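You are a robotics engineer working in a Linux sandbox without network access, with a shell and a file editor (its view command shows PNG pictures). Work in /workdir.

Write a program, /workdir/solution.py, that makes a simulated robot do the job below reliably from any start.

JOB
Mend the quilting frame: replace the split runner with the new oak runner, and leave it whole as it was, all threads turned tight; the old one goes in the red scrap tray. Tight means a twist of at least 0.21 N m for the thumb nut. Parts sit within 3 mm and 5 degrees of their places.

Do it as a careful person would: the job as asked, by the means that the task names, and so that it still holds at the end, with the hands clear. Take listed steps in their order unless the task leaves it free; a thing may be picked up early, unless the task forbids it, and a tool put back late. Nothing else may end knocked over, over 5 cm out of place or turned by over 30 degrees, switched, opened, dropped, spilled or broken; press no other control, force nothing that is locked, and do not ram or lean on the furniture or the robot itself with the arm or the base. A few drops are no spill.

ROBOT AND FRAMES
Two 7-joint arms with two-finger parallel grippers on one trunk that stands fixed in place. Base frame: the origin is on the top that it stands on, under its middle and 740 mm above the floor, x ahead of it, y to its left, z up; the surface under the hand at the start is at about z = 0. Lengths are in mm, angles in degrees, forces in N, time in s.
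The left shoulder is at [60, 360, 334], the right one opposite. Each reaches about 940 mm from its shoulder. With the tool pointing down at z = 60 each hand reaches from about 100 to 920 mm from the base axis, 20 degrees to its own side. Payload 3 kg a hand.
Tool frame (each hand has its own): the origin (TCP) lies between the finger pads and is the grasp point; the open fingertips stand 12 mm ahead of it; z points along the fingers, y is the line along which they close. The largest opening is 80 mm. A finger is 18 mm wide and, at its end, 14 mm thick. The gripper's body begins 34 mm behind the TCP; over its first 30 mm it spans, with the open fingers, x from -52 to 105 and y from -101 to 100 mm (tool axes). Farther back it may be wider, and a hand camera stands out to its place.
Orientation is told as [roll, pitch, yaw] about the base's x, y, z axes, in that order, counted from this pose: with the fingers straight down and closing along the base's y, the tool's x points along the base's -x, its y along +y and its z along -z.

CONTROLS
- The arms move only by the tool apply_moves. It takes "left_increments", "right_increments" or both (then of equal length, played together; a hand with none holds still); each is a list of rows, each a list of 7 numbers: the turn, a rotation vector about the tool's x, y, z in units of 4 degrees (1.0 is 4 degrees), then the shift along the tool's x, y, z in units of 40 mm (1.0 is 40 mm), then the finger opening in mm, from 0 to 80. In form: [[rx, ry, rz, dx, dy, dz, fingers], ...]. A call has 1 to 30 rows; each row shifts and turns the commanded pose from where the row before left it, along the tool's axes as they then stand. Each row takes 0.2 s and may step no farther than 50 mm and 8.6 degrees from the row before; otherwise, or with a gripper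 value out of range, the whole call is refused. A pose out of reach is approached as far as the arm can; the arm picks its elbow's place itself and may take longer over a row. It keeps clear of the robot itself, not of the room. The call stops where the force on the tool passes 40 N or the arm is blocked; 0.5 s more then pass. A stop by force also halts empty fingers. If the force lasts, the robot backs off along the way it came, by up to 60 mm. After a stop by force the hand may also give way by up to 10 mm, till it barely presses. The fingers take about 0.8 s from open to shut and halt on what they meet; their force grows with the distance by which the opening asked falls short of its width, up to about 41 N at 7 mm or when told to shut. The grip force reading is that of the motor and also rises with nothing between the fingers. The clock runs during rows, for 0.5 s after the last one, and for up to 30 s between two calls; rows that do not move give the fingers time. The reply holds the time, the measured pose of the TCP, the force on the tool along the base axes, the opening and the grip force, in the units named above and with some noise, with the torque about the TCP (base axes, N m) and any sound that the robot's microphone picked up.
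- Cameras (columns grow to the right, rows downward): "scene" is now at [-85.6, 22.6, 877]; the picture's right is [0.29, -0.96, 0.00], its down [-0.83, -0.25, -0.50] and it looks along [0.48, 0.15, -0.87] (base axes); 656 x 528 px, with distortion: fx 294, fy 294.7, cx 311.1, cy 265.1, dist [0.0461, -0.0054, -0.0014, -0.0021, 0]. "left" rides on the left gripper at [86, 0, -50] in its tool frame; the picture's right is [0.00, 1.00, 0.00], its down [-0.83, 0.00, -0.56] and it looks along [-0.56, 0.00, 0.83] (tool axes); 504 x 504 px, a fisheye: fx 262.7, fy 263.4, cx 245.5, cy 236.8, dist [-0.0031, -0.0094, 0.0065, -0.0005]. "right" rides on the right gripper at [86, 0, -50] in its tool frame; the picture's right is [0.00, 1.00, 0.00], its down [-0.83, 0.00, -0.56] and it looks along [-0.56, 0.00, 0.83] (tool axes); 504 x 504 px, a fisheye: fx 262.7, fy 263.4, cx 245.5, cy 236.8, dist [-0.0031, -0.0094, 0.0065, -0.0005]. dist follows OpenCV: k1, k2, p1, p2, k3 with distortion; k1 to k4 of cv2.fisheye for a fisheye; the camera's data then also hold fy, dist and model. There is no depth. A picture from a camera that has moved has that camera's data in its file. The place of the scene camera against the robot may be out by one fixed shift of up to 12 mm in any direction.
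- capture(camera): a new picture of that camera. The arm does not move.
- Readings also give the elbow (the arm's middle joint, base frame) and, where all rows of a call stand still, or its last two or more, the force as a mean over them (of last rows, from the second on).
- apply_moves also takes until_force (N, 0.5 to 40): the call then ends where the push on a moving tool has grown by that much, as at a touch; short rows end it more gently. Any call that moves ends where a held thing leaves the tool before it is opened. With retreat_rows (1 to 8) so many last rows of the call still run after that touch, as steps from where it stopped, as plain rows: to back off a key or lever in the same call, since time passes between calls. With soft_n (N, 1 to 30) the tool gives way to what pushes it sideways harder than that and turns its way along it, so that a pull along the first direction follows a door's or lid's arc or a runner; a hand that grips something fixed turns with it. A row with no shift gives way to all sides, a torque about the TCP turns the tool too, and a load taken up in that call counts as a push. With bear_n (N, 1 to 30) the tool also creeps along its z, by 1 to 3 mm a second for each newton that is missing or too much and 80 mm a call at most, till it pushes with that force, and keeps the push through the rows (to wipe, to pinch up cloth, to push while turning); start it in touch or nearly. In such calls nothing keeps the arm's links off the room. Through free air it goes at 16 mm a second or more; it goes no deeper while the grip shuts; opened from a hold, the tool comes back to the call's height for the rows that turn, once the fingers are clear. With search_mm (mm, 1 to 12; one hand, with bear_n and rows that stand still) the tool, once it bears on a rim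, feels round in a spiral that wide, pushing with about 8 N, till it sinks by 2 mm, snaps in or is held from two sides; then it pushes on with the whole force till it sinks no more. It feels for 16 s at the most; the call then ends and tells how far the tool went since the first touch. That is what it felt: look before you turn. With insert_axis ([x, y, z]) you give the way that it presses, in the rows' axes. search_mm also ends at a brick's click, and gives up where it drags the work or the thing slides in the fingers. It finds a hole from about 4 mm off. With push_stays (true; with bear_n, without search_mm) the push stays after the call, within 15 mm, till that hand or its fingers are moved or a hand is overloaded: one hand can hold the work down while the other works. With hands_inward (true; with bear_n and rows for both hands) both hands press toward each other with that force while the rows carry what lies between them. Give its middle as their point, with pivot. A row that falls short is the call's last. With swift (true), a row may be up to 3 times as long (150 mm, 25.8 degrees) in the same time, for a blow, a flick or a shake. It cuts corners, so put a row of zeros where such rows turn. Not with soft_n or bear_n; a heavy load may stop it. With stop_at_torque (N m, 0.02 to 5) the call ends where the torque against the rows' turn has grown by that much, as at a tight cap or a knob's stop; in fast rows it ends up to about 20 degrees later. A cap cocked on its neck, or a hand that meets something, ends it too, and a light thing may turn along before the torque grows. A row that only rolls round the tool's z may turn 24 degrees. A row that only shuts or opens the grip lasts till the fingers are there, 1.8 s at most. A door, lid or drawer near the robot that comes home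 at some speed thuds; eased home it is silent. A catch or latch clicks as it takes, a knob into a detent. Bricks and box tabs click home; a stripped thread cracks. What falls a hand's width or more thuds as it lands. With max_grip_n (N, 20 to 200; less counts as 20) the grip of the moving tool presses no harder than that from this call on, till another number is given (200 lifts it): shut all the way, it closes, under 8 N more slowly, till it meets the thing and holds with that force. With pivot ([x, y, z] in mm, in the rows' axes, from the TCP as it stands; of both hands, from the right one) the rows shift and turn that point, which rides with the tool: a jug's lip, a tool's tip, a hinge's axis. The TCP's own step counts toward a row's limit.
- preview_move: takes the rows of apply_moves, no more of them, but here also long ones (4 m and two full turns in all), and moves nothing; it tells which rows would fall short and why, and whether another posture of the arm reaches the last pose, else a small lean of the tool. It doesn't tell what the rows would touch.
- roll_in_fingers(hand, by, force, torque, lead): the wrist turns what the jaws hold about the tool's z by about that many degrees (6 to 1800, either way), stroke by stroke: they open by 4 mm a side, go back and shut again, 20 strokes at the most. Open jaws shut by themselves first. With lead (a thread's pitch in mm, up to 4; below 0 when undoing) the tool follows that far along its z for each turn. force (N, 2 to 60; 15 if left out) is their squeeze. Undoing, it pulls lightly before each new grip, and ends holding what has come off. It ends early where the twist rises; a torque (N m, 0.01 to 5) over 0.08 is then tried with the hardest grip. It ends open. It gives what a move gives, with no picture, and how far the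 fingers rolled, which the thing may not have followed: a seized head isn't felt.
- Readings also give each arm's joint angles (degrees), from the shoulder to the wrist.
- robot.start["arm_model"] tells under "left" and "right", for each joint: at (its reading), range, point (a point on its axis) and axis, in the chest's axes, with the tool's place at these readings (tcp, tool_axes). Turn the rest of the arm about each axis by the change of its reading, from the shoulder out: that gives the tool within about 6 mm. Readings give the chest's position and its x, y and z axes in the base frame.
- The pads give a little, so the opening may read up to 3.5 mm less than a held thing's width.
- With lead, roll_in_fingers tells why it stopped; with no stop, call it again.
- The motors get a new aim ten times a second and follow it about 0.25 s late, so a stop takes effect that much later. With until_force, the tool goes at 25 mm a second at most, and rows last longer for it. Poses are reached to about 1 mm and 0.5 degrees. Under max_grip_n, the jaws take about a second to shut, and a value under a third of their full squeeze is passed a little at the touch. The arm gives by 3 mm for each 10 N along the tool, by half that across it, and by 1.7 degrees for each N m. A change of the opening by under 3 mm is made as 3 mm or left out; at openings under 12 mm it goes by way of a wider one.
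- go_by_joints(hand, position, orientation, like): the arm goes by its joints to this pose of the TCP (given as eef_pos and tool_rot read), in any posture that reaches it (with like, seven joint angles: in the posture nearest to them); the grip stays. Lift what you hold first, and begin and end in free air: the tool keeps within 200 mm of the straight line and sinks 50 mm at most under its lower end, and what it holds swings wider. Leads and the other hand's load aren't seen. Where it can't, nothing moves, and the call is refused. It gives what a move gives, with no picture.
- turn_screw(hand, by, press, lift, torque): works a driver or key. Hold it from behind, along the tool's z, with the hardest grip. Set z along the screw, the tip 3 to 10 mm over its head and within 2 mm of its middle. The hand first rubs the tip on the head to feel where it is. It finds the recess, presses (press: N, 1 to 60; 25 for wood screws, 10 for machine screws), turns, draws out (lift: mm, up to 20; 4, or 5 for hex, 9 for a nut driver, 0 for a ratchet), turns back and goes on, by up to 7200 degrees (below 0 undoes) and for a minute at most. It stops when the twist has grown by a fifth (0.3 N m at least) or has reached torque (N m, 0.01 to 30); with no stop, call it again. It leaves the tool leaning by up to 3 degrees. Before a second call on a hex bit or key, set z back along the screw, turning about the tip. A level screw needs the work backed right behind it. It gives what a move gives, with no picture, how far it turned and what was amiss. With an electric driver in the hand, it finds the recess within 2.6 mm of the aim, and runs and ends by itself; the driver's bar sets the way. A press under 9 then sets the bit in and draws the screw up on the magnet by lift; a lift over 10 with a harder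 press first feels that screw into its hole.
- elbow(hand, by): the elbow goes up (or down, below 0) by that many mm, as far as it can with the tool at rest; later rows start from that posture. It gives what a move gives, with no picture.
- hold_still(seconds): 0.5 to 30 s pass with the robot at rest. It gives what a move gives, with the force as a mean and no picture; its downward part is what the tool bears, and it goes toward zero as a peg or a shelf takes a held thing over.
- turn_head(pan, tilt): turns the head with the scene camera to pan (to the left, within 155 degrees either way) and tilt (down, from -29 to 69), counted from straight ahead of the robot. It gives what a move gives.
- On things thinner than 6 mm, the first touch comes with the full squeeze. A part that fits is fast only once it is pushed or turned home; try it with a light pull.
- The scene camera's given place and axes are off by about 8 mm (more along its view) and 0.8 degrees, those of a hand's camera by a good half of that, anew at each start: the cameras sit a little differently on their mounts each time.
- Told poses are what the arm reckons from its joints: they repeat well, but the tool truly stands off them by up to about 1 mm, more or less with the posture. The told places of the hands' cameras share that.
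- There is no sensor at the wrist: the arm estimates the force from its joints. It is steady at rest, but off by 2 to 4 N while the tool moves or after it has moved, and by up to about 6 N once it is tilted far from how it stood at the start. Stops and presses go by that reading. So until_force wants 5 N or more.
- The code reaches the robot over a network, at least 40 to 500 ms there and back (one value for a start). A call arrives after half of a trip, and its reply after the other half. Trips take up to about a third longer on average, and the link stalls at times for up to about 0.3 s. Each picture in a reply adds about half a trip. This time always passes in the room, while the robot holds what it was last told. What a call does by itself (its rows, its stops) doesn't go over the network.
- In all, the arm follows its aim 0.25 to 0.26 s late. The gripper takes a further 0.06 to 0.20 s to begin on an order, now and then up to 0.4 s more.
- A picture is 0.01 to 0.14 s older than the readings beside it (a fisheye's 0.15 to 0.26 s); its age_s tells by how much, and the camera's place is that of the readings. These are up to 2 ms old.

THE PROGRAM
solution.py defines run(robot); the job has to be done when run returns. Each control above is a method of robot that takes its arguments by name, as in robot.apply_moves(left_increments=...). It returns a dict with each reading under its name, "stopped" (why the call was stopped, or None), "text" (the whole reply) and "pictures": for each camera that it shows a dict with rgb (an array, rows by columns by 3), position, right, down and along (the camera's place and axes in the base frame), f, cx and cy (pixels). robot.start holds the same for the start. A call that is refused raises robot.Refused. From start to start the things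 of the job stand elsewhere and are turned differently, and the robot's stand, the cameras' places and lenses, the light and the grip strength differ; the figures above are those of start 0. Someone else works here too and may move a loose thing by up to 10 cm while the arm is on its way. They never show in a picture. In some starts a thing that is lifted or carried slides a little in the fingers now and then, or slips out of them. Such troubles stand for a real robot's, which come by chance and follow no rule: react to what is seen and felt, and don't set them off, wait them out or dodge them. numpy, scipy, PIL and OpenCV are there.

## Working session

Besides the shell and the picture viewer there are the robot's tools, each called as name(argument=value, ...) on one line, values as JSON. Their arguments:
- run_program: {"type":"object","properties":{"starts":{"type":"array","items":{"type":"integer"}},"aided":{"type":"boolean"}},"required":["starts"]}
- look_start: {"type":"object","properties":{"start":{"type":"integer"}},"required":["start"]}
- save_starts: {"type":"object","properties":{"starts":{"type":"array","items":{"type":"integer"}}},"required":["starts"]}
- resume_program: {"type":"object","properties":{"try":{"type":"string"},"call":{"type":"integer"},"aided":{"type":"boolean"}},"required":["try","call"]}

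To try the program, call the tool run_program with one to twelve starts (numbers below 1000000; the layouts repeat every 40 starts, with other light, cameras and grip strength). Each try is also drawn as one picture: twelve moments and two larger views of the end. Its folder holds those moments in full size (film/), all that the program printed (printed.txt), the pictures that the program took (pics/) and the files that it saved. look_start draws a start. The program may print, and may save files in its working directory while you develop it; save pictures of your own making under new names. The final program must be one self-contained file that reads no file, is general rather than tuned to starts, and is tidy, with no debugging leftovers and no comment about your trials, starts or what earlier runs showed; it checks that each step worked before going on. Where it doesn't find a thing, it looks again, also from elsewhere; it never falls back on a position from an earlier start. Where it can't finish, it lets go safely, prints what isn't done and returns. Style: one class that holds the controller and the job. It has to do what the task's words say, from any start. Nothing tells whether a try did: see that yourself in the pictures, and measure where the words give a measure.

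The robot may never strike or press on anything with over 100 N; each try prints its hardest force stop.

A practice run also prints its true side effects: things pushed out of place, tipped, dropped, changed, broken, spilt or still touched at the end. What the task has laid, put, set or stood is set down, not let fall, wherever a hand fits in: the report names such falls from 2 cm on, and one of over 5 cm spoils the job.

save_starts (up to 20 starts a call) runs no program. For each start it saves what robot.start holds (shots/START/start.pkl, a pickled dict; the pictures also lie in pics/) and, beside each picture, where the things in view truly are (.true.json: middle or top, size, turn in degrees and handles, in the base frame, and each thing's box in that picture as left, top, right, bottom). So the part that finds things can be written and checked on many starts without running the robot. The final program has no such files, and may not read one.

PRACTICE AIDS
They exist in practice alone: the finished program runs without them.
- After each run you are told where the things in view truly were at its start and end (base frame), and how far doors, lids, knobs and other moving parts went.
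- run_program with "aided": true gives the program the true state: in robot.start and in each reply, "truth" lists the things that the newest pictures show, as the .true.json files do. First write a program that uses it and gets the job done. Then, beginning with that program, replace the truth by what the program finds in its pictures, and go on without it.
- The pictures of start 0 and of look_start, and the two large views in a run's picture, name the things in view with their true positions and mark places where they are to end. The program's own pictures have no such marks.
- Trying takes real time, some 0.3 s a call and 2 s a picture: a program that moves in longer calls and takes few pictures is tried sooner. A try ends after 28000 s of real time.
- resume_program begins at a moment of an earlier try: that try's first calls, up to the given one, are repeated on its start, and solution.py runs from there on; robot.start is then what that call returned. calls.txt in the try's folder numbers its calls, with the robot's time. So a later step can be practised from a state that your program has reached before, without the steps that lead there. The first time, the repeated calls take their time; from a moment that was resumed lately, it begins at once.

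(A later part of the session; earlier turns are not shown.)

```bash
cd /workdir/dev; sed -n 1,480p src/b_job.py
```

```text
# ---------------------------------------------------------------- the robot and the job

HANDS = {'right': 1, 'left': -1}
TRAVEL = 150.0                  # height of the TCP between places
REACH = (310.0, 770.0)          # from the shoulder, with the fingers down
WRIST = (-197.0, 103.0)         # the part of the last joint's range that is used
OPEN = 44.0                     # opening of the fingers round any of the parts
PITCH = 1.25                    # of the thread
THREAD = 10.0                   # how far a nut rises till it is free
REST = (15.0, 330.0, 560.0)     # azimuth outward, distance from the shoulder and height of a resting hand
TWIST = 0.30                    # N m: what a nut is turned to; tight is 0.21
MAP_MIDDLE, MAP_HALF, MAP_CELL = np.array([400.0, 50.0]), 130, 5.0
LEVEL = (10, 10, 1.5, 0.1, 0.1, 5)      # how far the six numbers of a fit may go for a thing that lies flat
LOOSE = (10, 10, 8, 1, 1, 5)
IN_FINGERS = (2, 1, 5, 0.7, 5, 1.5)

HAND_POINTS = np.array([(x, s * y, z) for s in SIDES for x, y, z in
                        [(x, y, -12) for x in (-9, 9) for y in (22, 36)] + [(x, 62, 15) for x in (-12, 12)]
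                        + [(x, 101, 34) for x in (-35, -12, 12, 35)] + [(x, y, 34) for x in (-40, 45) for y in (30, 55, 80)]
                        + [(x, 35, 34) for x in (-60, -80, -105)] + [(52, 10, 34), (-105, 10, 34), (0, 70, 34)]], float)


def footprint(form):
    x, y = np.meshgrid(np.linspace(-1, 1, max(3, int(form.half[0] / 12))), (-1, 1))
    return np.c_[x.ravel() * form.half[0], y.ravel() * form.half[1], np.zeros(x.size)]


def raised(matrix, z):
    """The same pose at height z."""
    return pose(z=z - matrix[2, 3]) @ matrix


def levelled(matrix, z):
    return pose(*matrix[:2, 3], z, heading(matrix))


def apart(first, second):
    return np.linalg.norm(first[:2, 3] - second[:2, 3])


def distance_from(mask):
    return MAP_CELL * cv2.distanceTransform((~mask).astype(np.uint8), cv2.DIST_L2, 5).clip(0, 999)


def without_specks(mask):
    return cv2.morphologyEx(mask.astype(np.uint8), cv2.MORPH_OPEN, np.ones((5, 5))) > 0


def part(name, form, seat=None):
    """A part is mounted at its seat on the stand, held with a grip, or lies at its pose; its spot is where it waits."""
    return SimpleNamespace(name=name, form=form, seat=seat, mounted=seat is not None, pose=None, spot=None,
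                           grip=None, looks=None)


class FrameMender:
    """Drives the two arms through the repair, finding everything in the cameras' pictures."""

    def __init__(self, robot):
        self.robot = robot
        self.state = dict(robot.start)
        chest = np.array(self.state['chest position'])
        self.shoulder = {hand: chest + self.state['arm_model'][hand]['point'][0] for hand in HANDS}
        self.aim = {hand: self.reading(hand) for hand in HANDS}
        self.opening = {hand: min(80.0, self.state[hand + '_grip_width']) for hand in HANDS}
        self.held = dict.fromkeys(HANDS)
        self.resting = dict.fromkeys(HANDS, False)
        self.correction = {camera: np.zeros(6) for camera in ('scene', *HANDS)}
        self.mount = {hand: np.linalg.inv(self.reading(hand)) @ view_of(self.state['pictures'][hand], np.zeros(6)).told
                      for hand in HANDS}
        self.bias = {hand: np.eye(4) for hand in HANDS}
        self.calibrated = set()

        self.nuts = [part(f'thumb nut {k + 1}', NUT, pose(s * STUD_X, t * STUD_Y, STRETCHER_TOP))
                     for k, (s, t) in enumerate(product(SIDES, SIDES))]
        self.stretchers = [part(f'stretcher {k + 1}', STRETCHER, pose(s * STUD_X, 0, RUNNER_TOP, 90))
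                           for k, s in enumerate(SIDES)]
        self.sound = part('sound runner', RUNNER, pose(0, STUD_Y, FOOT_TOP))
        self.split = part('split runner', SPLIT_RUNNER, pose(0, -STUD_Y, FOOT_TOP))
        self.new = part('new runner', RUNNER, self.split.seat)
        self.new.mounted = False
        self.tray = part('scrap tray', TRAY)
        self.parts = [*self.nuts, *self.stretchers, self.sound, self.split, self.new, self.tray]
        self.stand = None
        self.maps = None

    # ------------------------------------------------------------ arms

    def call(self, name, **arguments):
        reply = getattr(self.robot, name)(**arguments)
        self.state.update(reply)
        return reply

    def reading(self, hand):
        roll, pitch, yaw = self.state[hand + '_tool_rot']
        return pose(*self.state[hand + '_eef_pos'], yaw, pitch, roll)

    def tool(self, hand):
        """The hand's pose, in agreement with its camera."""
        return self.reading(hand) @ self.bias[hand]

    def play(self, hand, steps, **options):
        """Plays steps, each six numbers of a nudge and an opening. Tells whether they ran to their end."""
        self.resting[hand] = False
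        for first in range(0, len(steps), 30):
            some = np.array(steps[first:first + 30], float)
            rows = np.c_[some[:, 3:6] * [-1, 1, -1] / 4, some[:, :3] * [-1, 1, -1] / 40, some[:, 6]]
            reply = self.call('apply_moves', **{hand + '_increments': rows.tolist()}, **options)
            self.opening[hand] = some[-1, 6]
            for step in some:
                self.aim[hand] = self.aim[hand] @ nudge(step)
            miss = difference(self.aim[hand], self.reading(hand))
            if reply['stopped'] or np.linalg.norm(miss[:3]) > 6 or np.linalg.norm(miss[3:]) > 4:
                self.aim[hand] = self.reading(hand)
                return False
        return True

    def pause(self, hand, opening=None):
        """Stands still for a row, or till the fingers are at a new opening."""
        return self.play(hand, [[0] * 6 + [self.opening[hand] if opening is None else opening]])

    def shift(self, hand, change, pace=25.0, **options):
        """Nudges the aim along a straight line, by pace mm a row at the most."""
        count = int(max(1, np.ceil(np.linalg.norm(change[:3]) / pace), np.ceil(np.linalg.norm(change[3:]) / 7)))
        path = [nudge(np.asarray(change) * k / count) for k in range(count + 1)]
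        return self.play(hand, [[*difference(a, b), self.opening[hand]] for a, b in zip(path, path[1:])], **options)

    def glide(self, hand, target, pace=25.0, **options):
        return self.shift(hand, difference(self.aim[hand], target @ np.linalg.inv(self.bias[hand])), pace, **options)

    def rise(self, hand, by, pace=25.0, **options):
        return self.shift(hand, difference(self.aim[hand], pose(z=by) @ self.aim[hand]), pace, **options)

    def settle(self, hand, target):
        """Goes to a pose nearby and works off what the joints' friction leaves."""
        self.glide(hand, target, 12.0)
        for _ in range(4):
            error = difference(self.tool(hand), target)
            if np.linalg.norm(error[:2]) < 0.3 and abs(error[5]) < 0.14:
                break
            self.shift(hand, 0.7 * error)

    def touch_down(self, hand, lowest, force=5.0):
        """Lowers the hand gently till it meets something or its TCP is at lowest; gives the height reached."""
        self.rise(hand, lowest - self.tool(hand)[2, 3], 3.0, until_force=force)
        return self.tool(hand)[2, 3]

    def station(self, hand, tool):
        """A level hand's azimuth and distance from its shoulder, its height and its last joint's angle."""
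        x, y = tool[:2, 3] - self.shoulder[hand][:2]
        azimuth = np.degrees(np.arctan2(y, x))
        middle = np.mean(WRIST)
        wrist = middle + wrap(HANDS[hand] * (azimuth - heading(tool)) - middle)
        return np.array([azimuth, np.hypot(x, y), tool[2, 3], wrist])

    def at_station(self, hand, station):
        azimuth, radius, z, wrist = station
        x, y = self.shoulder[hand][:2] + radius * np.array([np.cos(np.radians(azimuth)), np.sin(np.radians(azimuth))])
        return pose(x, y, z, azimuth - HANDS[hand] * wrist)

    def swing(self, hand, station):
        """Goes by the joints to a station, with the elbow up in the arm's own plane."""
        azimuth, radius, z, wrist = station
        out, up = radius - 88, z + 207 - self.shoulder[hand][2]
        upper, fore, span = np.hypot(316, 82.5), np.hypot(384, 82.5), np.hypot(out, up)
        elbow, lean = np.degrees(np.arccos(np.clip([(upper ** 2 + fore ** 2 - span ** 2) / (2 * upper * fore),
                                                    (upper ** 2 + span ** 2 - fore ** 2) / (2 * upper * span)], -1, 1)))
        second, fourth = 75.4 - np.degrees(np.arctan2(up, out)) - lean, 206.8 - elbow
        like = np.array([HANDS[hand] * azimuth, second, 0, fourth, 0, 180 - second - fourth, wrist])
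        target = self.at_station(hand, station)
        try:
            reply = self.call('go_by_joints', hand=hand, position=target[:3, 3].tolist(),
                              orientation=[0.0, 0.0, float(heading(target))], like=like.tolist())
        except self.robot.Refused:
            return False
        self.resting[hand] = False
        self.aim[hand] = self.reading(hand) if reply['stopped'] else target
        return not reply['stopped']

    def route(self, hand, start, end):
        """The stations by which the hand and its load keep clearest of what is tall."""
        obstacles, thing = self.obstacles(), self.held[hand]
        load = np.empty((0, 3)) if thing is None else carry(thing.grip, footprint(thing.form))

        def cost(stations):
            legs = [np.linspace(a, b, 12) for a, b in zip([start, *stations], stations)]
            tools = [self.at_station(hand, station) for station in np.vstack(legs)]
            gaps = [self.gap(carry(tool, np.vstack([HAND_POINTS, load])), obstacles) for tool in tools]
            return np.maximum(0, 25 - np.array(gaps)).sum() + 5 * len(stations)

        routes = [[end]]
        for share, radius in product((0, 0.5, 1), (None, 420, 560)):
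            hub = start + share * (end - start)
            hub[1] = radius or hub[1]
            routes.append([np.r_[hub[:3], start[3]], np.r_[hub[:3], end[3]], end])
        return min(routes, key=cost)

    def lift(self, hand):
        height = self.tool(hand)[2, 3]
        return height > TRAVEL - 5 or self.rise(hand, TRAVEL - height)

    def travel(self, hand, target):
        """Brings a hand over the things on the table to a pose that is no lower than TRAVEL."""
        for other in HANDS:
            if other != hand:
                self.rest(other)
        self.lift(hand)
        target = raised(target, max(TRAVEL, target[2, 3]))
        start, end = self.station(hand, self.tool(hand)), self.station(hand, target)
        if np.linalg.norm(target[:3, 3] - self.tool(hand)[:3, 3]) < 100 and abs(end[3] - start[3]) < 30:
            return self.glide(hand, target)
        return all(self.swing(hand, station) for station in self.route(hand, start, end))

    def rest(self, hand):
        """Puts an arm up and to its own side, out of the other's way and of the scene camera's view."""
        if not self.resting[hand]:
            self.lift(hand)
            self.resting[hand] = self.swing(hand, [-HANDS[hand] * REST[0], *REST[1:], 0.0])

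    # ------------------------------------------------------------ room to work

    def where(self, thing, stand=None):
        return (self.stand if stand is None else stand) @ thing.seat if thing.mounted else thing.pose

    def obstacles(self, without=(), stand=None, frame=True):
        """The upright solids round the work: robot, frame, loose things and the spots kept for them."""
        stand = self.stand if stand is None else stand
        placed = [(solid(33, 33, 0, 900, round_=True), np.eye(4)), (solid(62, 62, 0, 45, round_=True), np.eye(4))]
        placed += [(solid(95, 95, 0, 420, round_=True), pose(*shoulder[:2])) for shoulder in self.shoulder.values()]
        if frame and stand is not None:
            placed += [(body, stand) for body in STAND.solids]
        for thing in self.parts:
            if any(thing is other for other in without):
                continue
            lies = thing.grip is None and (frame and stand is not None if thing.mounted else thing.pose is not None)
            places = [self.where(thing, stand) if lies else None, thing.spot]
            placed += [(thing.form.solids[0], matrix) for matrix in places if matrix is not None]
        middles = np.array([carry(matrix, body.middle) for body, matrix in placed])
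        halves = np.array([body.half for body, _ in placed])
        return SimpleNamespace(middle=middles[:, :2], half=halves[:, :2], top=middles[:, 2] + halves[:, 2],
                               axes=np.array([matrix[:2, :2] for _, matrix in placed]),
                               round=np.array([body.round for body, _ in placed]))

    def on_map(self, name, points):
        cells = np.round((points[:, :2] - MAP_MIDDLE) / MAP_CELL).astype(int).clip(-MAP_HALF, MAP_HALF) + MAP_HALF
        return getattr(self.maps, name)[cells[:, 1], cells[:, 0]]

    def gap(self, points, obstacles):
        """The least level distance of the points from anything that stands as high as they are."""
        local = np.einsum('pki,kij->pkj', points[:, None, :2] - obstacles.middle, obstacles.axes)
        over = np.abs(local) - obstacles.half
        distance = np.where(obstacles.round, np.linalg.norm(local, axis=2) - obstacles.half[:, 0],
                            np.linalg.norm(over.clip(0), axis=2) + over.max(2).clip(None, 0))
        gap = np.where(points[:, 2:] < obstacles.top + 2, distance, 999).min()
        if self.maps is not None:
            for name, height in (('clutter', 70), ('tall', 300)):
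                gap = min(gap, np.where(points[:, 2] < height, self.on_map(name, points), 999).min())
        return gap

    def strain(self, hand, tool, obstacles, margin=10.0, any_wrist=False):
        """By how many mm a hand's pose is out of reach or too near to something; 0 if it is good."""
        _, radius, _, wrist = self.station(hand, tool)
        place, shoulder = tool[:2, 3], self.shoulder[hand][:2]
        other = next(self.shoulder[name][:2] for name in HANDS if name != hand)
        nearest = shoulder + (place - shoulder) * np.clip(-shoulder @ (place - shoulder) / radius ** 2, 0, 1)
        parked = other + REST[1] * np.array([np.cos(np.radians(REST[0])), HANDS[hand] * np.sin(np.radians(REST[0]))])
        excess = [REACH[0] - radius, radius - REACH[1], 245 - np.linalg.norm(place - other),
                  170 - np.linalg.norm(place - parked),
                  105 - np.linalg.norm(nearest), 2 * (margin - self.gap(carry(tool, HAND_POINTS), obstacles))]
        if not any_wrist:
            excess += [10 * (WRIST[0] - wrist), 10 * (wrist - WRIST[1])]
        return np.maximum(0, excess).sum()

    def goals(self, thing, target, stand=None):
        """The poses that a part may take at its 'seat', its 'spot' or in the 'tray', each with a cost."""
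        stand = self.stand if stand is None else stand
        if target == 'tray':
            place = self.tray.pose @ pose(z=4)
        else:
            place = stand @ thing.seat if target == 'seat' else thing.spot
        if thing.form is not NUT:
            reversed_cost = 6 if thing.form is STRETCHER and target == 'seat' else 0
            return [(place, 0), (place @ pose(yaw=180), reversed_cost)]
        outward = np.degrees(np.arctan2(*(place[:2, 3] - stand[:2, 3])[::-1]))
        return [(pose(*place[:3, 3], outward + turn), abs(turn) / 200) for turn in range(-180, 180, 30)]

    def best_goal(self, hand, grip, goals, obstacles):
        hold = np.linalg.inv(grip)
        return min(((cost + self.strain(hand, goal @ hold, obstacles), goal) for goal, cost in goals),
                   key=lambda option: option[0])

    def best_grip(self, thing, source, goals, obstacles):
        """The hand and grip with which a part is best taken at source and brought to one of the goals."""
        offsets = {id(NUT): (0,), id(STRETCHER): (0, 20, -20)}.get(id(thing.form), (0, 20, -20, 40, -40, 60, -60))
        depth = 19 if thing.form.height > 16 else 15
        options = []
        for hand, offset in product(HANDS, offsets):
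            cost = abs(offset) / 15 + (0 if hand in self.calibrated else 1) + 0.2 * self.resting[hand]
            if options and cost >= min(option.cost for option in options):
                continue
            if thing.form is NUT:
                tools = [pose(*source[:2, 3], source[2, 3] + depth, yaw) for yaw in range(0, 360, 30)]
                grips = [pose(z=-depth)] * len(tools)
                if thing.mounted:
                    cost += max(self.strain(hand, tool, obstacles, any_wrist=True) for tool in tools)
            else:
                grips = [pose(offset, 0, -depth, yaw) for yaw in (0, 180)]
                tools = [source @ np.linalg.inv(grip) for grip in grips]
            onward = [self.best_goal(hand, grip, goals, obstacles)[0] if goals else 0 for grip in grips[:2]]
            for k, (tool, grip) in enumerate(zip(tools, grips)):
                twist = abs(self.station(hand, tool)[3] - self.state[hand + '_joint angles'][6]) / 500
                options.append(SimpleNamespace(hand=hand, tool=tool, grip=grip, cost=cost + twist + onward[k % 2]
                                               + self.strain(hand, tool, obstacles)))
        return min(options, key=lambda option: option.cost)

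    def keep_spot(self, thing):
        """Chooses bare table near the frame, with room for the hand, on which a part is to wait."""
        seat, obstacles, outline_ = self.stand @ thing.seat, self.obstacles([thing]), footprint(thing.form)
        grid = np.array(list(product(range(-440, 441, 20), repeat=2))) + self.stand[:2, 3]
        grid = grid[self.on_map('bare', grid) >= 35]
        costs = np.linalg.norm(grid - seat[:2, 3], axis=1) / 100
        yaws = (0,) if thing.form is NUT else heading(seat) + np.arange(0, 180, 22.5)
        best = (np.inf, None)
        for index in np.argsort(costs):
            if costs[index] >= best[0]:
                break
            for yaw in yaws:
                thing.spot = pose(*grid[index], 0, yaw)
                points = carry(thing.spot, outline_)
                cost = (costs[index] + self.on_map('beyond', points).max() / 30
                        + max(0, 25 - self.on_map('bare', points).min()) + max(0, 45 - self.gap(points, obstacles)))
                if cost < best[0]:
                    goals = self.goals(thing, 'spot')
                    cost += min(self.strain(hand, goal @ pose(z=15), obstacles, 25.0) + 3 * (hand not in self.calibrated)
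                                for hand in HANDS for goal, _ in goals[::len(goals) // 4 or 1])
                    best = min(best, (cost, thing.spot), key=lambda option: option[0])
        thing.spot = best[1]
        if best[0] > 40:
            raise RuntimeError(f'there is no room to lay {thing.name} down')

    def job_strain(self, stand):
        """How awkward the whole job would be with the frame standing so."""
        total, gone = 0.0, []
        for thing in (*self.nuts, *self.stretchers, self.split):
            gone.append(thing)
            goals = self.goals(thing, 'tray', stand) if thing is self.split else []
            total += self.best_grip(thing, stand @ thing.seat, goals, self.obstacles([*gone, self.tray], stand)).cost
        obstacles = self.obstacles([*gone, self.new], stand)
        return total + self.best_grip(self.new, self.new.pose, self.goals(self.new, 'seat', stand), obstacles).cost

    def best_slide(self, stand, axis, distance):
        """The bar, and the grip on it, by which the frame is best slid along one of its axes."""
        end = stand @ nudge(distance * np.eye(6)[axis])
        bars = self.stretchers if axis == 0 else [bar for bar in (self.sound, self.split, self.new) if bar.mounted]
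        obstacles, options = self.obstacles(frame=False), []
        for bar, hand, yaw in product(bars, HANDS, (0, 180)):
            grip = pose(z=-19 if axis else -15, yaw=yaw)
            tools = [place @ bar.seat @ np.linalg.inv(grip) for place in (stand, end)]
            wrists = [self.station(hand, tool)[3] for tool in tools]
            cost = sum(self.strain(hand, tool, obstacles) for tool in tools) + 100 * (abs(wrists[0] - wrists[1]) > 90)
            cost += (bar.seat[axis, 3] * distance < 0) + 2 * (hand not in self.calibrated)
            options.append(SimpleNamespace(bar=bar, hand=hand, tool=tools[0], grip=grip, cost=cost))
        best = min(options, key=lambda option: option.cost)
        rim = np.vstack([carry(pose(0, s * STUD_Y, FOOT_TOP), footprint(RUNNER)) for s in SIDES]
                        + [carry(pose(s * STUD_X, 0, 0, 90), footprint(STRETCHER) * [1, 1.3, 1]) for s in SIDES])
        gaps = [self.gap(carry(stand @ nudge(d * np.eye(6)[axis]), rim), obstacles) for d in np.linspace(0, distance, 8)]
        best.cost += 5 * max(0, min(20, gaps[0] - 2) - min(gaps))
        best.cost += max(0, self.on_map('beyond', carry(end, rim)).max() - 130)
        return best

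    def plan_slides(self):
        """The shortest slides, each (axis, distance), after which the hands can get at all of the frame."""
        def effort(slides):
            return sum(4 + abs(distance) / 40 for _, distance in slides)

        steps = [d for d in range(-210, 211, 30) if d]
        plans = [[]] + [[(axis, d)] for axis in (0, 1) for d in steps]
        plans += [[(axis, a), (1 - axis, b)] for axis in (0, 1) for a in steps for b in steps]
        best = (np.inf, [])
        for slides in sorted(plans, key=effort):
            cost, stand = effort(slides), self.stand
            if cost + 4 >= best[0]:
                break
            for axis, distance in slides:
                cost += self.best_slide(stand, axis, distance).cost
                stand = stand @ nudge(distance * np.eye(6)[axis])
            if cost + 4 < best[0]:
                best = min(best, (cost + self.job_strain(stand), slides), key=lambda option: option[0])
        return best[1]

    # ------------------------------------------------------------ seeing

    def frame_model(self):
        return [(STAND, np.eye(4))] + [(thing.form, thing.seat) for thing in self.parts if thing.mounted]

    def look(self, hand):
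        """A view from a hand's camera; it also follows what the hand holds."""
        self.pause(hand)
        view = view_of(self.call('capture', camera=hand)['pictures'][hand], self.correction[hand])
        view.hand = view.told @ np.linalg.inv(self.mount[hand])
        self.bias[hand] = np.linalg.inv(self.reading(hand)) @ view.hand
        view.blocks = [(hand_solids(self.state[hand + '_grip_width']), view.hand)]
        thing = self.held[hand]
        if thing is not None and self.holds(hand):
            self.follow(view, thing)
            view.blocks.append((thing.form.solids, view.hand @ thing.grip))
        return view

    def follow(self, view, thing):
        """Measures how a held part sits in the fingers: once as it is taken, and then by how its look changes."""
        model, to_hand = [(thing.form, np.eye(4))], np.linalg.inv(view.hand)
        if thing.looks is None:
            spread = (0.3, 1, 0.6, 0.1, 0.1, 1) if thing.form is NUT else (3, 2, 0.5, 0.5, 0.5, 2)
            thing.grip = to_hand @ fit([view], model, view.hand @ thing.grip, spread, (2, 2, 1, 0.5)).pose
            thing.looks = to_hand @ fit([view], model, view.hand @ thing.grip, IN_FINGERS, (1, 0.5, 0.5)).pose
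            return
        result = fit([view], model, view.hand @ thing.looks, IN_FINGERS, (2, 1, 0.5, 0.5), view.hand @ thing.grip)
        points = seen_edges(view, model, result.pose)[:, :3]
        moves = project(view, carry(result.pose, points)) - project(view, carry(view.hand @ thing.looks, points))
        if result.score > 0.55 and np.percentile(np.linalg.norm(moves, axis=1), 80) < 0.8:
            return
        starts = [view.hand @ pose(0, 0, z, 0, pitch) @ thing.looks for z, pitch in product((0, -3, -6), (-8, 0, 8))]
        result = max([result] + [fit([view], model, start, IN_FINGERS, (5, 5, 3, 2, 1, 0.5)) for start in starts],
                     key=lambda found: found.score * found.support)
        thing.grip = to_hand @ result.pose @ np.linalg.inv(thing.looks) @ thing.grip
        thing.looks = to_hand @ result.pose

    def behind(self, view, others):
        """The view, less what the frame (None) and other things cover in it."""
        blocks = [(form.solids, self.stand @ seat) for form, seat in self.frame_model()] if None in others else []
        blocks += [(thing.form.solids, self.where(thing)) for thing in others if thing is not None]
        return SimpleNamespace(**{**vars(view), 'blocks': view.blocks + blocks})

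    def recognise(self, view, model, guess, radius, cell, turn=40, spread=LEVEL, allowed=lambda place: True):
        """The best fit of a model within radius of a guess, and turn degrees of its heading."""
        extent = max(np.abs(seat[:2, 3]).max() + form.half[0] for form, seat in model)
        yaws = [0] if turn == 0 else np.arange(-turn, turn + 1e-6, 100 * cell / extent)
        starts = [guess] + search(view, model, guess[:3, 3], radius, heading(guess) + np.array(yaws), cell, 4)
        results = [fit([view], model, start, spread, (cell + 1, cell + 1, 2, 1, 1)) for start in starts]
        return max(results, key=lambda found: found.score * found.support * allowed(found.pose)
                   * (1.25 if apart(found.pose, guess) < 8 else 1))

    def see_frame(self, view, radius=130):
        """Finds the frame, as far as it is built, in a hand's view."""
        model = self.frame_model()
        result = fit([view], model, levelled(self.stand, 0), LEVEL, (3, 2, 1, 1))
        if result.score < 0.72 or apart(result.pose, self.stand) > 3:
            result = self.recognise(view, model, levelled(self.stand, 0), radius, 2.5)
        if result.score < 0.6 or result.support < 40:
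            return False
        self.stand = levelled(result.pose, result.pose[2, 3])
        return True

    def see_loose(self, view, thing, radius=130, cell=2.0, turn=40, spread=LEVEL):
        """Finds a part that lies apart from the frame, and that is none of its likes."""
        likes = [other for other in self.parts if other is not thing and other.form is thing.form and other.grip is None]

        def allowed(place):
            if thing is self.tray:
                edges = moved(place, seen_edges(view, model, place))
                inside = (edges[:, :3] + 12 * edges[:, 6:9])[edges[:, 2] > place[2, 3] + 10]
                colours = sample(view.image, project(view, inside)[None])[0] if len(inside) else np.zeros((1, 3))
                return np.mean(colours[:, 0] > 1.8 * colours[:, 1]) > 0.6
            return all(np.any(np.abs(difference(self.where(other), place)[:2]) > 1.5 * thing.form.half[:2])
                       for other in likes)

        view, model = self.behind(view, [None]), [(thing.form, np.eye(4))]
        result = self.recognise(view, model, levelled(thing.pose, 0), radius, cell, 0 if thing.form is NUT else turn,
                                spread, allowed)
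        if result.score < 0.62 or result.support < (16 if thing.form is NUT else 30) or not allowed(result.pose):
            return False
        if result.doubt[:2].max() > 0.8 * cell:
            return False
        thing.pose = levelled(result.pose, result.pose[2, 3])
        return True

    def see_mounted(self, view, thing, place=None, spread=(1, 1, 3, 2, 2, 0.5)):
        """The fit of one part on the frame, by itself."""
        others = [other for other in self.parts if other.mounted and other is not thing]
```

```bash
cd /workdir/dev; sed -n 480,1000p src/b_job.py; cat src/c_debug.py; cat rp.py
```

```text
        others = [other for other in self.parts if other.mounted and other is not thing]
        start = self.stand @ thing.seat if place is None else place
        return fit([self.behind(view, others)], [(thing.form, np.eye(4))], start, spread, (2, 2, 1, 1))

    def studs(self, view):
        """The stand's pose by the studs and what is fast to them, for the bars have play on them."""
        fast = [(STAND, np.eye(4))] + [(NUT, nut.seat) for nut in self.nuts if nut.mounted]
        bars = [thing for thing in self.parts if thing.mounted and thing.form is not NUT]
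        result = fit([self.behind(view, bars)], fast, self.stand, (0.4, 0.4, 0.1, 0.01, 0.01, 0.15), (1, 0.7, 0.7))
        return levelled(result.pose, self.stand[2, 3])

    def vantage(self, place, z, yaws, hands=HANDS):
        """The hand and pose nearest to above a place from which it can look."""
        obstacles = self.obstacles()
        options = [(hand, pose(place[0] + x, place[1] + y, z, yaw), np.hypot(x, y) / 20 + 3 * (hand not in self.calibrated))
                   for hand, yaw, x, y in product(hands, yaws, range(-160, 161, 40), range(-160, 161, 40))]
        return min(options, key=lambda option: option[2] + self.strain(*option[:2], obstacles, 20.0))[:2]

    def calibrate(self, hand):
        """Finds how a hand's camera truly sits, from views of the frame from four sides."""
        views, matches, mounts = [], [], []
        first, height = self.station(hand, self.stand)[0] - HANDS[hand] * (WRIST[1] - 15), 0.0
        for k, (side, z) in enumerate([(0, 230), (70, 180), (-70, 180), (0, 230), (70, 200)]):
            yaw = first + HANDS[hand] * 67.5 * k
            place = carry(pose(*self.stand[:2, 3], 0, yaw), [0, side, 0])
            self.travel(hand, self.vantage(place, z, [yaw], [hand])[1])
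            view = self.look(hand)
            mounts.append(difference(self.mount[hand], np.linalg.inv(self.reading(hand)) @ view.told))
            for z in height + np.array([0, 7, -7, 14, -14, 21, -21]):
                found = self.recognise(view, self.frame_model(), raised(self.stand, z), 130, 3.0, spread=LOOSE)
                found = fit([view], self.frame_model(), found.pose, LOOSE, (3, 2, 1, 1))
                if found.score > 0.68:
                    break
            else:
                continue
            height = found.pose[2, 3]
            if views and apart(found.pose, self.stand) > 30:
                views, matches = [], []
            self.stand = levelled(found.pose, 0)
            if self.split.mounted and not self.calibrated and self.redness(view, found.pose) < 0:
                self.stand, found.pose = self.stand @ pose(yaw=180), found.pose @ pose(yaw=180)
            views.append(view)
            matches.append(match(view, self.frame_model(), found.pose, 1))
        if len(views) < 4:
            return False
        prior, stand, correction = self.stand, self.stand, self.correction[hand]
        for widen in (4, 1, 0, 0, 0):
            matches = [SimpleNamespace(**{**vars(m), 'window': np.full(len(m.window), 1.5 * widen)}) if widen
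                       else match(m.view, self.frame_model(), stand, 1) for m in matches]
            result = solve(matches, stand, prior, (30, 30, 0.1, 0.05, 0.05, 5), correction)
            stand, correction = result.pose, result.correction
            for view in views:
                view.camera = view.told @ nudge(correction)
        if result.score < 0.7:
            return False
        self.stand, self.correction[hand] = levelled(stand, 0), correction
        self.mount[hand] = self.mount[hand] @ nudge(np.mean(mounts, 0))
        self.calibrated.add(hand)
        return True

    def redness(self, view, stand):
        """How much redder the runner taken for the sound one is than that taken for the split one, which is grey."""
        top = np.array([(x, y, 18) for x in range(-80, 81, 8) for y in (-12.5, -6, 6, 12.5)])
        colours = [sample(view.image, project(view, carry(stand @ bar.seat, top))[None])[0] for bar in (self.sound, self.split)]
        sound, split = (np.median((colour[:, 0] + 10) / (colour[:, 1] + 10)) for colour in colours)
        return sound - split

    def ready(self, hand):
        if hand not in self.calibrated and not any(self.calibrate(hand) for _ in range(3)):
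            raise RuntimeError(f'the {hand} camera could not be checked against the frame')

    def scene_view(self):
        for hand in HANDS:
            self.rest(hand)
        return view_of(self.call('capture', camera='scene')['pictures']['scene'], self.correction['scene'])

    def find_frame(self):
        """Looks for the frame all over the table with the scene camera, turning the head if need be."""
        pan, tilt = self.state['head pan, tilt']
        for turn in (0, 30, -30):
            if turn:
                self.call('turn_head', pan=pan + turn, tilt=tilt)
            guess = pose(*MAP_MIDDLE) if self.stand is None else levelled(self.stand, 0)
            result = self.recognise(self.scene_view(), self.frame_model(), guess, 480, 4.0, 90, (20, 20, 5, 0.5, 0.5, 5))
            if result.score > 0.55:
                self.stand = levelled(result.pose, 0)
                return
        raise RuntimeError('the frame was not found')

    def sight(self, thing=None):
        """Finds a loose part, or the frame, from high above it, and from other sides and places if need be."""
        for attempt, (x, y) in enumerate([(0, 0), (0, 0), (200, 0), (0, 200), (0, -200), (-200, 0), (0, 0)]):
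            if attempt == 6:
                if thing is None:
                    self.find_frame()
                else:
                    self.see_loose(self.scene_view(), thing, 480, 4.0, 90, (20, 20, 5, 0.5, 0.5, 5))
            place = self.stand if thing is None else thing.pose
            yaws = heading(place) + 90 * attempt + np.array([0, 180])
            hand, tool = self.vantage(place[:2, 3] + [x, y], 240, yaws)
            self.ready(hand)
            self.travel(hand, tool)
            view = self.look(hand)
            if self.see_frame(view, 250) if thing is None else self.see_loose(view, thing, 280, turn=90):
                return view
        raise RuntimeError(f'{"the frame" if thing is None else thing.name} was not found')

    def survey(self):
        """Takes stock with the scene camera: the new runner, the tray, and where the table is bare."""
        view, model = self.scene_view(), self.frame_model()
        found = self.recognise(view, model, self.stand, 130, 4.0, spread=(20, 20, 5, 0.5, 0.5, 5))
        if apart(found.pose, self.stand) < 45 and not self.correction['scene'].any():
            matches = [match(view, model, found.pose, 4)]
            matches[0].window = 4 * matches[0].window
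            self.correction['scene'] = solve(matches, self.stand, self.stand, [0.1] * 6, np.zeros(6)).correction
            view.camera = view.told @ nudge(self.correction['scene'])
        elif apart(found.pose, self.stand) > 20 and found.score > 0.55:
            self.stand = levelled(found.pose, 0)
        for thing in (self.tray, self.new):
            if not thing.mounted:
                thing.pose = pose(*MAP_MIDDLE) if thing.pose is None else levelled(thing.pose, 0)
                if not self.see_loose(view, thing, 480, 4.0, 90, (20, 20, 5, 0.5, 0.5, 5)):
                    self.sight(thing)
                thing.pose = levelled(thing.pose, 0)
        self.maps = self.chart(view)

    def chart(self, view):
        """Maps of the table: distances from what isn't bare table, from clutter, from tall things; and beyond the work."""
        colours, known = plan_view(view, MAP_MIDDLE, MAP_HALF, MAP_CELL, 0)
        axis = np.arange(-MAP_HALF, MAP_HALF + 1) * MAP_CELL
        points = np.stack([*np.meshgrid(axis + MAP_MIDDLE[0], axis + MAP_MIDDLE[1]), np.zeros(known.shape)], -1).reshape(-1, 3)
        eye = view.camera[:3, 3]
        rays = unit(points - eye)
        limbs = [(np.zeros(3), np.array([0, 0, 150.0]), 70)]
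        for hand, shoulder in self.shoulder.items():
            elbow, tip = np.array(self.state[hand + '_elbow']), self.tool(hand)[:3, 3]
            limbs += [(shoulder * [1, 1, 0], shoulder, 140), (shoulder, elbow, 110), (elbow, tip + [0, 0, 200], 110),
                      (tip + [0, 0, 200], tip + [0, 0, 50], 135)]
        for first, second, radius in limbs:
            for centre in np.linspace(first, second, 8):
                known &= (np.linalg.norm(np.cross(centre - eye, rays), axis=1) > radius).reshape(known.shape)
        things = [(form.solids, self.stand @ seat) for form, seat in self.frame_model()]
        things += [(thing.form.solids, thing.pose) for thing in self.parts if not thing.mounted and thing.pose is not None]
        covered = np.any([hidden(eye, points, matrix, solids, 14) for solids, matrix in things], 0).reshape(known.shape)
        known &= ~covered

        level = np.log(cv2.GaussianBlur(colours, (0, 0), 1.0) + 10)
        hue, light = level[..., 0] - level[..., 1], level.mean(2)
        near = np.linalg.norm(points[:, :2] - self.stand[:2, 3], axis=1).reshape(known.shape) < 350
        wood = known & near & (hue > np.median(hue[known & near & (hue > 0.2)]) - 0.1)
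        hue, light = hue - np.median(hue[wood]), light - np.median(light[wood])
        mat = without_specks((hue < -0.45) & (light < 0.1) & (level[..., 1] > level[..., 2]))
        corners = np.vstack([carry(matrix, footprint(SimpleNamespace(half=solids[0].half))) for solids, matrix in things])
        corners = np.vstack([corners[:, :2], points[(mat & known).ravel(), :2], [(0, 0)]])
        work = np.zeros(known.shape, np.uint8)
        cv2.fillConvexPoly(work, cv2.convexHull(((corners - MAP_MIDDLE) / MAP_CELL + MAP_HALF).astype(np.int32)), 1)

        known_wood = known & (distance_from(mat) > 10)
        strange = without_specks(known_wood & (np.abs(hue) > 0.13))
        other = without_specks(known_wood & ((np.abs(hue) > 0.09) | (light < -0.35)))
        tall = strange & (distance_from(without_specks(strange & (light > 0.15))) < 40)
        return SimpleNamespace(bare=distance_from(other | ~known), clutter=distance_from(strange) - distance_from(~strange),
                               tall=distance_from(tall) - distance_from(~tall), beyond=distance_from(work > 0))

    # ------------------------------------------------------------ taking and laying down

    def holds(self, hand):
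        """Whether the part is still between the fingers; if it isn't, it is looked for under the hand."""
        thing = self.held[hand]
        if thing is not None and abs(self.state[hand + '_grip_width'] - 2 * thing.form.half[1]) > 4.5:
            self.let_go(hand, 0)
        return self.held[hand] is not None

    def let_go(self, hand, z):
        """Opens the fingers and notes the part as lying at height z."""
        thing, self.held[hand] = self.held[hand], None
        thing.pose = levelled(self.tool(hand) @ thing.grip, z)
        thing.grip = thing.looks = None
        self.pause(hand, 2 * thing.form.half[1] + 7)

    def locate(self, view, thing):
        """Where a part is by a close view, or None."""
        if not thing.mounted:
            return thing.pose if self.see_loose(view, thing) else None
        if not self.see_frame(view):
            return None
        result = self.see_mounted(view, thing, spread=(1, 1, 0.1, 0.05, 0.05, 0.5))
        return levelled(result.pose, result.pose[2, 3])

    def approach(self, thing, choose):
        """Brings the open fingers round a part, looking again on the way; choose gives the grip for where it is."""
        choice = choose()
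        for _ in range(8):
            hand = choice.hand
            self.ready(hand)
            place = self.where(thing)
            if apart(self.tool(hand), choice.tool) > 25 or abs(wrap(heading(self.tool(hand)) - heading(choice.tool))) > 15:
                self.travel(hand, choice.tool)
            self.pause(hand, OPEN)
            over = raised(choice.tool, min(TRAVEL, choice.tool[2, 3] + 60))
            near = self.tool(hand)[2, 3] < over[2, 3] + 10
            found = self.locate(self.look(hand), thing)
            if found is None:
                self.sight(None if thing.mounted else thing)
            if found is None or apart(found, place) > 8 or (thing.form is not NUT and abs(wrap(heading(found) - heading(place))) > 4):
                self.lift(hand)
                choice = choose()
                continue
            if thing.form is NUT:
                found = pose(*found[:3, 3], heading(choice.tool))
            choice.tool = found @ np.linalg.inv(choice.grip)
            if not near:
                self.glide(hand, raised(choice.tool, over[2, 3]))
                continue
            self.settle(hand, raised(choice.tool, found[2, 3] + thing.form.height + 17))
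            if self.touch_down(hand, choice.tool[2, 3], 8.0) < choice.tool[2, 3] + 2:
                choice.found = found
                return choice
            self.lift(hand)
        raise RuntimeError(f'the fingers could not be brought round {thing.name}')

    def take(self, thing, target):
        """Picks a part up, off the frame or the table, for a target. Gives the hand that holds it, or None."""
        ignored = [thing, self.tray] if target == 'tray' else [thing]
        choice = self.approach(thing, lambda: self.best_grip(thing, self.where(thing), self.goals(thing, target),
                                                             self.obstacles(ignored)))
        hand, mounted = choice.hand, thing.mounted
        if mounted and thing.form is NUT:
            self.unscrew(hand)
            thing.grip = pose(z=self.stand[2, 3] + STRETCHER_TOP + 7.7 - self.tool(hand)[2, 3])
        else:
            thing.grip = np.linalg.inv(self.tool(hand)) @ choice.found
            self.pause(hand, 0)
        self.held[hand], thing.mounted = thing, False
        if not self.holds(hand):
            thing.mounted = mounted
            return None
        self.look(hand)
        if mounted:
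            self.rise(hand, STUD_TOP + 6 - (self.tool(hand) @ thing.grip)[2, 3], 5.0)
        else:
            self.rise(hand, 12, 6.0)
        self.lift(hand)
        return hand if self.holds(hand) else None

    def lay_down(self, hand, target):
        """Sets the held part down on its spot or in the tray."""
        thing = self.held[hand]
        if target == 'tray' and not self.peek(hand, target, lambda view: self.see_loose(view, self.tray)):
            return False
        goal = self.best_goal(hand, thing.grip, self.goals(thing, target), self.obstacles([thing, self.tray]))[1]
        self.travel(hand, goal @ np.linalg.inv(thing.grip))
        self.look(hand)
        if not self.holds(hand):
            return False
        tool = goal @ np.linalg.inv(thing.grip)
        self.glide(hand, pose(z=28) @ tool)
        height = self.touch_down(hand, tool[2, 3] - 6) - tool[2, 3]
        if height > 3:
            height = self.touch_down(hand, tool[2, 3] - 6, 9.0) - tool[2, 3]
< truncated lines 261-281 >
...):
                return None
            if see(view) and min(apart(goal, other) for other, _ in self.goals(thing, target)) < 15:
                return view
        return None

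    def put_on(self, hand):
        """Lowers the held part over its stud or studs, and for a bar lets go and checks that it sits."""
        thing = self.held[hand]
        for attempt in range(5):
            view = self.peek(hand, 'seat', self.see_frame)
            if view is None:
                return False
            stand = self.studs(view)
            goal = self.best_goal(hand, thing.grip, self.goals(thing, 'seat', stand), self.obstacles([thing]))[1]
            above = raised(goal, stand[2, 3] + STUD_TOP + 4)
            if thing.form is not NUT:
                self.glide(hand, pose(z=20) @ above @ np.linalg.inv(thing.grip))
            self.glide(hand, above @ np.linalg.inv(thing.grip), 12.0)
            view = self.look(hand)
            if not self.holds(hand):
                return False
            if not self.see_frame(view) or apart(self.stand, stand) > 2:
                continue
            self.settle(hand, above @ np.linalg.inv(thing.grip))
            home = (goal @ np.linalg.inv(thing.grip))[2, 3] + (THREAD - 0.5 if thing.form is NUT else 0)
            height = self.touch_down(hand, home - 5) - home
            if height > 2:
                height = self.touch_down(hand, home - 5, 9.0) - home
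            if not self.holds(hand):
                return False
            if height < 2:
                self.held[hand], thing.mounted, thing.grip, thing.looks, thing.spot = None, True, None, None, None
                return self.screw_down(hand, thing) if thing.form is NUT else self.release_bar(hand, thing)
            self.rise(hand, STUD_TOP + 6 - (self.tool(hand) @ thing.grip)[2, 3], 5.0)
        return False

    def release_bar(self, hand, thing):
        self.pause(hand, OPEN)
        self.lift(hand)
        view = self.look(hand)
        return self.see_frame(view) and self.sits(view, thing)

    def sits(self, view, thing):
        """Whether a part is seen at its seat."""
        result = self.see_mounted(view, thing)
        error = difference(self.stand @ thing.seat, result.pose)
        return result.score > 0.5 and np.linalg.norm(error[:3]) < 2.5 and (thing.form is NUT or np.abs(error[3:]).max() < 2)

    def transfer(self, thing, target):
        """Brings a part to its 'spot', its 'seat' or the 'tray'."""
        for _ in range(5):
            hand = next((hand for hand in HANDS if self.held[hand] is thing), None) or self.take(thing, target)
            if hand and (self.put_on(hand) if target == 'seat' else self.lay_down(hand, target)):
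                return
        raise RuntimeError(f'{thing.name} could not be brought to its place')

    # ------------------------------------------------------------ threads

    def room(self, hand, way):
        """How far the hand can still turn anticlockwise (way 1) or clockwise (-1), seen from above."""
        wrist = self.state[hand + '_joint angles'][6]
        return max(0.0, WRIST[1] - wrist if way * HANDS[hand] < 0 else wrist - WRIST[0])

    def turns(self, angle, opening, lead=PITCH, pace=25.0):
        count = int(np.ceil(abs(angle) / pace - 0.02))
        return [[0, 0, lead * angle / 360 / count, 0, 0, angle / count, opening] for _ in range(count)]

    def regrip(self, hand, way, opening):
        """The steps that let go of a nut, wind the wrist back and shut on it again."""
        back = self.turns(-way * min(300, self.room(hand, -way)), OPEN - 6, 0)
        return [[0] * 6 + [OPEN - 6]] + back + [[0] * 6 + [OPEN - 6], [0] * 6 + [opening]]

    def unscrew(self, hand):
        """Turns the nut between the fingers off its thread, with a turn to spare, and keeps hold of it."""
        risen = 0.0
        for _ in range(int(np.ceil((THREAD / PITCH + 1) * 360 / 300))):
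            lead = PITCH * np.clip(THREAD - risen, 0, 1)
            self.play(hand, self.regrip(hand, 1, 0) + self.turns(300, 0, lead), swift=True)
            risen += lead * 300 / 360

    def twist(self, hand):
        return self.state[hand + '_ft_torque'][2]

    def screw_down(self, hand, nut):
        """Runs the nut in the fingers down its stud and turns it tight."""
        def note(what):
            print('   ', what, np.round(self.tool(hand)[2, 3], 1), self.state[hand + '_contact_force'], self.state[hand + '_ft_torque'],
                  self.state[hand + '_grip_width'], self.state[hand + '_grasp_force'], self.state[hand + '_joint angles'][6])
        light = self.state[hand + '_grip_width'] - 2
        self.rise(hand, -0.7)
        note('start')
        turned = min(300, self.room(hand, -1))
        if turned > 5:
            self.play(hand, self.turns(-turned, 0, pace=15.0), swift=True)
        note('first %.0f' % turned)
        self.call('capture', camera=hand)
        while turned < 360 * THREAD / PITCH + 100:
            self.play(hand, self.regrip(hand, -1, light) + self.turns(-300, light), swift=True)
            turned += 300
            note('stroke %.0f' % turned)
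            self.call('capture', camera=hand)
        self.play(hand, self.regrip(hand, -1, OPEN - 6), swift=True)
        free = []
        for _ in range(5):
            self.play(hand, self.turns(-5, OPEN - 6, 0))
            free.append(self.twist(hand))
        self.pause(hand, 0)
        twists = [self.twist(hand)]
        while len(twists) < 30 and sum(t > np.median(free) + 0.33 for t in twists) < 1:
            self.play(hand, self.turns(-3, 0))
            twists.append(self.twist(hand))
        print('twists', free, twists)
        note('end')
        self.pause(hand, OPEN)
        self.lift(hand)
        view = self.look(hand)
        return self.see_frame(view) and self.sits(view, nut)

    # ------------------------------------------------------------ the job

    def slide(self, axis, distance):
        """Slides the whole frame along one of its own axes, held by the middle of a bar."""
        bar = self.best_slide(self.stand, axis, distance).bar

        def choose():
            choice = self.best_slide(self.stand, axis, distance)
            choice.tool = self.stand @ bar.seat @ np.linalg.inv(choice.grip)
            return choice

        hand = self.approach(bar, choose).hand
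        self.pause(hand, 0)
        start, way = self.tool(hand), self.stand[:3, axis]
        self.glide(hand, pose(*(distance * way)) @ start, 7.0)
        gone = (self.tool(hand)[:3, 3] - start[:3, 3]) @ way
        self.stand = pose(*(gone * way)) @ self.stand
        self.pause(hand, OPEN)
        self.sight()
        return gone

    def mend(self):
        self.find_frame()
        self.ready(self.vantage(self.stand[:2, 3], 230, range(0, 360, 90))[0])
        self.survey()
        slid = [(axis, self.slide(axis, distance)) for axis, distance in self.plan_slides()]
        if slid:
            self.survey()
        for thing in self.stretchers + self.nuts:
            self.keep_spot(thing)
        for thing in self.nuts + self.stretchers:
            self.transfer(thing, 'spot')
            thing.spot = None
        self.transfer(self.split, 'tray')
        for thing in [self.new] + self.stretchers + self.nuts:
            self.transfer(thing, 'seat')
        if slid:
            self.survey()
        for axis, distance in reversed(slid):
            self.slide(axis, -distance)

    def work(self):
        try:
            self.mend()
            print('The frame is mended.')
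        except (RuntimeError, self.robot.Refused) as trouble:
            print(f'Not finished: {trouble}.')
        for hand in HANDS:
            self.rest(hand)


def run(robot):
    FrameMender(robot).work()


# ======== debug wrapper (development only)
import pickle as _pk, traceback as _tb, time as _tm
np.set_printoptions(precision=2, suppress=True, linewidth=220)
_LOG = dict(calls=[], looks=[])
_depth = [0]
def _p(T): return 'None' if T is None else '(%.1f %.1f %.1f y%.1f)' % (*T[:3, 3], heading(T))
def _s(a):
    if isinstance(a, np.ndarray) and a.shape == (4, 4): return _p(a)
    if isinstance(a, SimpleNamespace):
        if hasattr(a, 'name'): return a.name
        if hasattr(a, 'image'): return 'view'
        if hasattr(a, 'score'): return 'fit%s s%.2f n%.0f d%.2f' % (_p(a.pose), a.score, a.support, a.doubt[:2].max())
        if hasattr(a, 'cost'): return '%s %s c%.1f' % (a.hand, _p(a.tool), a.cost)
        return 'ns'
    if isinstance(a, (float, np.floating)): return '%.2f' % a
    if isinstance(a, (list, tuple)): return '[' + ','.join(_s(x) for x in a[:4]) + ']'
    if callable(a): return 'f'
    return str(a)
def _wrap(name, extra=None, enter=False):
    old = getattr(FrameMender, name)
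    def new(self, *a, **k):
        pre = '%7.1f #%-4d' % (self.state['time_s'], len(_LOG['calls'])) + ' ' * _depth[0]
        if enter: print(pre + '>' + name, *[_s(x) for x in a])
        _depth[0] += 1
        try: r = old(self, *a, **k)
        finally: _depth[0] -= 1
        pre = '%7.1f #%-4d' % (self.state['time_s'], len(_LOG['calls'])) + ' ' * _depth[0]
        print(pre + name, *([] if enter else [_s(x) for x in a if not isinstance(x, list)]), '->', _s(r), extra(self, r, *a) if extra else '')
        return r
    setattr(FrameMender, name, new)
def _hand(self, r, h, *a): return '%s F%s w%.1f' % (_p(self.tool(h)), self.state[h + '_contact_force'], self.state[h + '_grip_width'])
for _n in 'transfer calibrate sight survey slide put_on lay_down take'.split(): _wrap(_n, enter=True)
for _n in 'recognise see_mounted sits plan_slides release_bar screw_down see_loose redness'.split(): _wrap(_n)
_wrap('see_frame', lambda s, r, *a: _p(s.stand))
_wrap('studs', lambda s, r, *a: difference(s.stand, r))
_wrap('keep_spot', lambda s, r, t: _p(t.spot))
_wrap('follow', lambda s, r, v, t: '%s looks %s' % (difference(pose(yaw=round(heading(t.grip) / 180) * 180), t.grip), difference(pose(yaw=round(heading(t.looks) / 180) * 180), t.looks)))
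_wrap('settle', lambda s, r, h, t: difference(s.tool(h), t))
_wrap('touch_down', _hand); _wrap('unscrew', _hand); _wrap('let_go', _hand)
_wrap('ready', lambda s, r, h: s.correction[h]) if 0 else None
_oc = FrameMender.call
def _call(self, name, **k):
    try: r = _oc(self, name, **k)
    except Exception as e:
        print('REFUSED', name, {a: b for a, b in k.items() if 'incr' not in a}, e); raise
    d = dict(r)
    if d.get('pictures'): d['pictures'] = {c: {**p, 'rgb': cv2.imencode('.png', p['rgb'])[1]} for c, p in d['pictures'].items()}
    snap = dict(stand=self.stand, corr=dict(self.correction), mount=dict(self.mount), maps=None,
                parts=[{a: b for a, b in vars(t).items() if a != 'form'} for t in self.parts]) if name == 'capture' else None
    _LOG['calls'].append((name, k, d, snap))
    snd = [l for l in r.get('text', '').split('\n') if 'sound' in l.lower() or 'heard' in l.lower()]
    if (r.get('stopped') and 'until_force' not in k) or snd: print('%7.1f #%-4d  !!' % (self.state['time_s'], len(_LOG['calls'])), name, r.get('stopped'), snd)
    return r
FrameMender.call = _call
def run(robot):
    _LOG['start'] = dict(robot.start); m = FrameMender(robot)
    try: m.work()
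    except Exception: print(_tb.format_exc())
    _LOG['maps'] = None if m.maps is None else vars(m.maps)
    _pk.dump(_LOG, open('log.pkl', 'wb'))
    print('\n' + '.' * 1 + '\n' * 2400, 'END', m.state['time_s'], 'calls', len(_LOG['calls']), 'corr', m.correction)
"""replay helpers: R = Run('008_start43'); R.view(55); R.mender(55)"""
import pickle, glob, numpy as np, cv2, types, sys
from types import SimpleNamespace
src = open('/workdir/dev/src/a_vision.py').read() + open('/workdir/dev/src/b_job.py').read()
ns = {}
exec(compile(src, 'sol', 'exec'), ns)
globals().update({k: v for k, v in ns.items() if not k.startswith('__')})
np.set_printoptions(precision=2, suppress=True, linewidth=200)
def P(T): return 'None' if T is None else '(%.1f %.1f %.1f y%.1f)' % (*T[:3, 3], heading(T))
def F(r): return 'fit%s s%.2f n%.0f' % (P(r.pose), r.score, r.support)
class Run:
    def __init__(s, name):
        s.dir = '/workdir/runs/' + name
        s.log = pickle.load(open(s.dir + '/log.pkl', 'rb'))
        s.calls = s.log['calls']
    def captures(s, cam=None):
        return [i + 1 for i, c in enumerate(s.calls) if c[0] == 'capture' and (cam is None or c[1]['camera'] == cam)]
    def state(s, n):
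        st = dict(s.log['start'])
        for c in s.calls[:n]: st.update(c[2])
        return st
    def pic(s, n):
        name, k, d, snap = s.calls[n - 1]
        p = dict(d['pictures'][k['camera']]); p['rgb'] = cv2.imdecode(p['rgb'], 1)
        return k['camera'], p
    def mender(s, n):
        """a FrameMender in the state of capture call n (1-based), and the view"""
        m = FrameMender(SimpleNamespace(start=s.log['start']))
        m.state = s.state(n)
        name, k, d, snap = s.calls[n - 1]
        m.stand = snap['stand']; m.correction = dict(snap['corr']); m.mount = dict(snap['mount'])
        for t, v in zip(m.parts, snap['parts']):
            vars(t).update(v)
        cam, p = s.pic(n)
        view = view_of(p, m.correction[cam])
        m.calibrated = {h for h in HANDS if m.correction[h].any()}
        if s.log.get('maps'): m.maps = SimpleNamespace(**s.log['maps'])
        if cam != 'scene':
            view.hand = view.told @ np.linalg.inv(m.mount[cam])
            m.bias[cam] = np.linalg.inv(m.reading(cam)) @ view.hand
            view.blocks = [(hand_solids(m.state[cam + '_grip_width']), view.hand)]
            for t in m.parts:
                if t.grip is not None:
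                    m.held[cam] = t
        view.name = cam
        return m, view
def draw(view, items=(), scale=2, crop=None):
    img = cv2.resize(view.lens['rgb'], None, fx=scale, fy=scale, interpolation=cv2.INTER_CUBIC)[..., ::-1].copy()
    cols = [(0, 255, 0), (255, 0, 255), (255, 255, 0), (0, 255, 255)]
    for (model, where), col in zip(items, cols):
        e = moved(where, seen_edges(view, model, where))
        for u, v in project(view, e[:, :3]):
            cv2.circle(img, (int(((u + .5) * scale - .5) * 16), int(((v + .5) * scale - .5) * 16)), 16, col, -1, cv2.LINE_AA, 4)
    if crop: img = img[crop[1] * scale:crop[3] * scale, crop[0] * scale:crop[2] * scale]
    return img
def label(img, t):
    cv2.putText(img, str(t), (4, 16), cv2.FONT_HERSHEY_SIMPLEX, 0.55, (0, 0, 0), 3); cv2.putText(img, str(t), (4, 16), cv2.FONT_HERSHEY_SIMPLEX, 0.55, (255, 255, 255), 1); return img
def sheet(imgs, cols, path='/workdir/dev/out.png'):
    h = max(i.shape[0] for i in imgs); w = max(i.shape[1] for i in imgs)
    imgs = [np.pad(i, ((0, h - i.shape[0]), (0, w - i.shape[1]), (0, 0))) for i in imgs]
    while len(imgs) % cols: imgs.append(np.zeros_like(imgs[0]))
    cv2.imwrite(path, np.vstack([np.hstack(imgs[i:i + cols]) for i in range(0, len(imgs), cols)]))
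ONE = lambda form: [(form, np.eye(4))]
```

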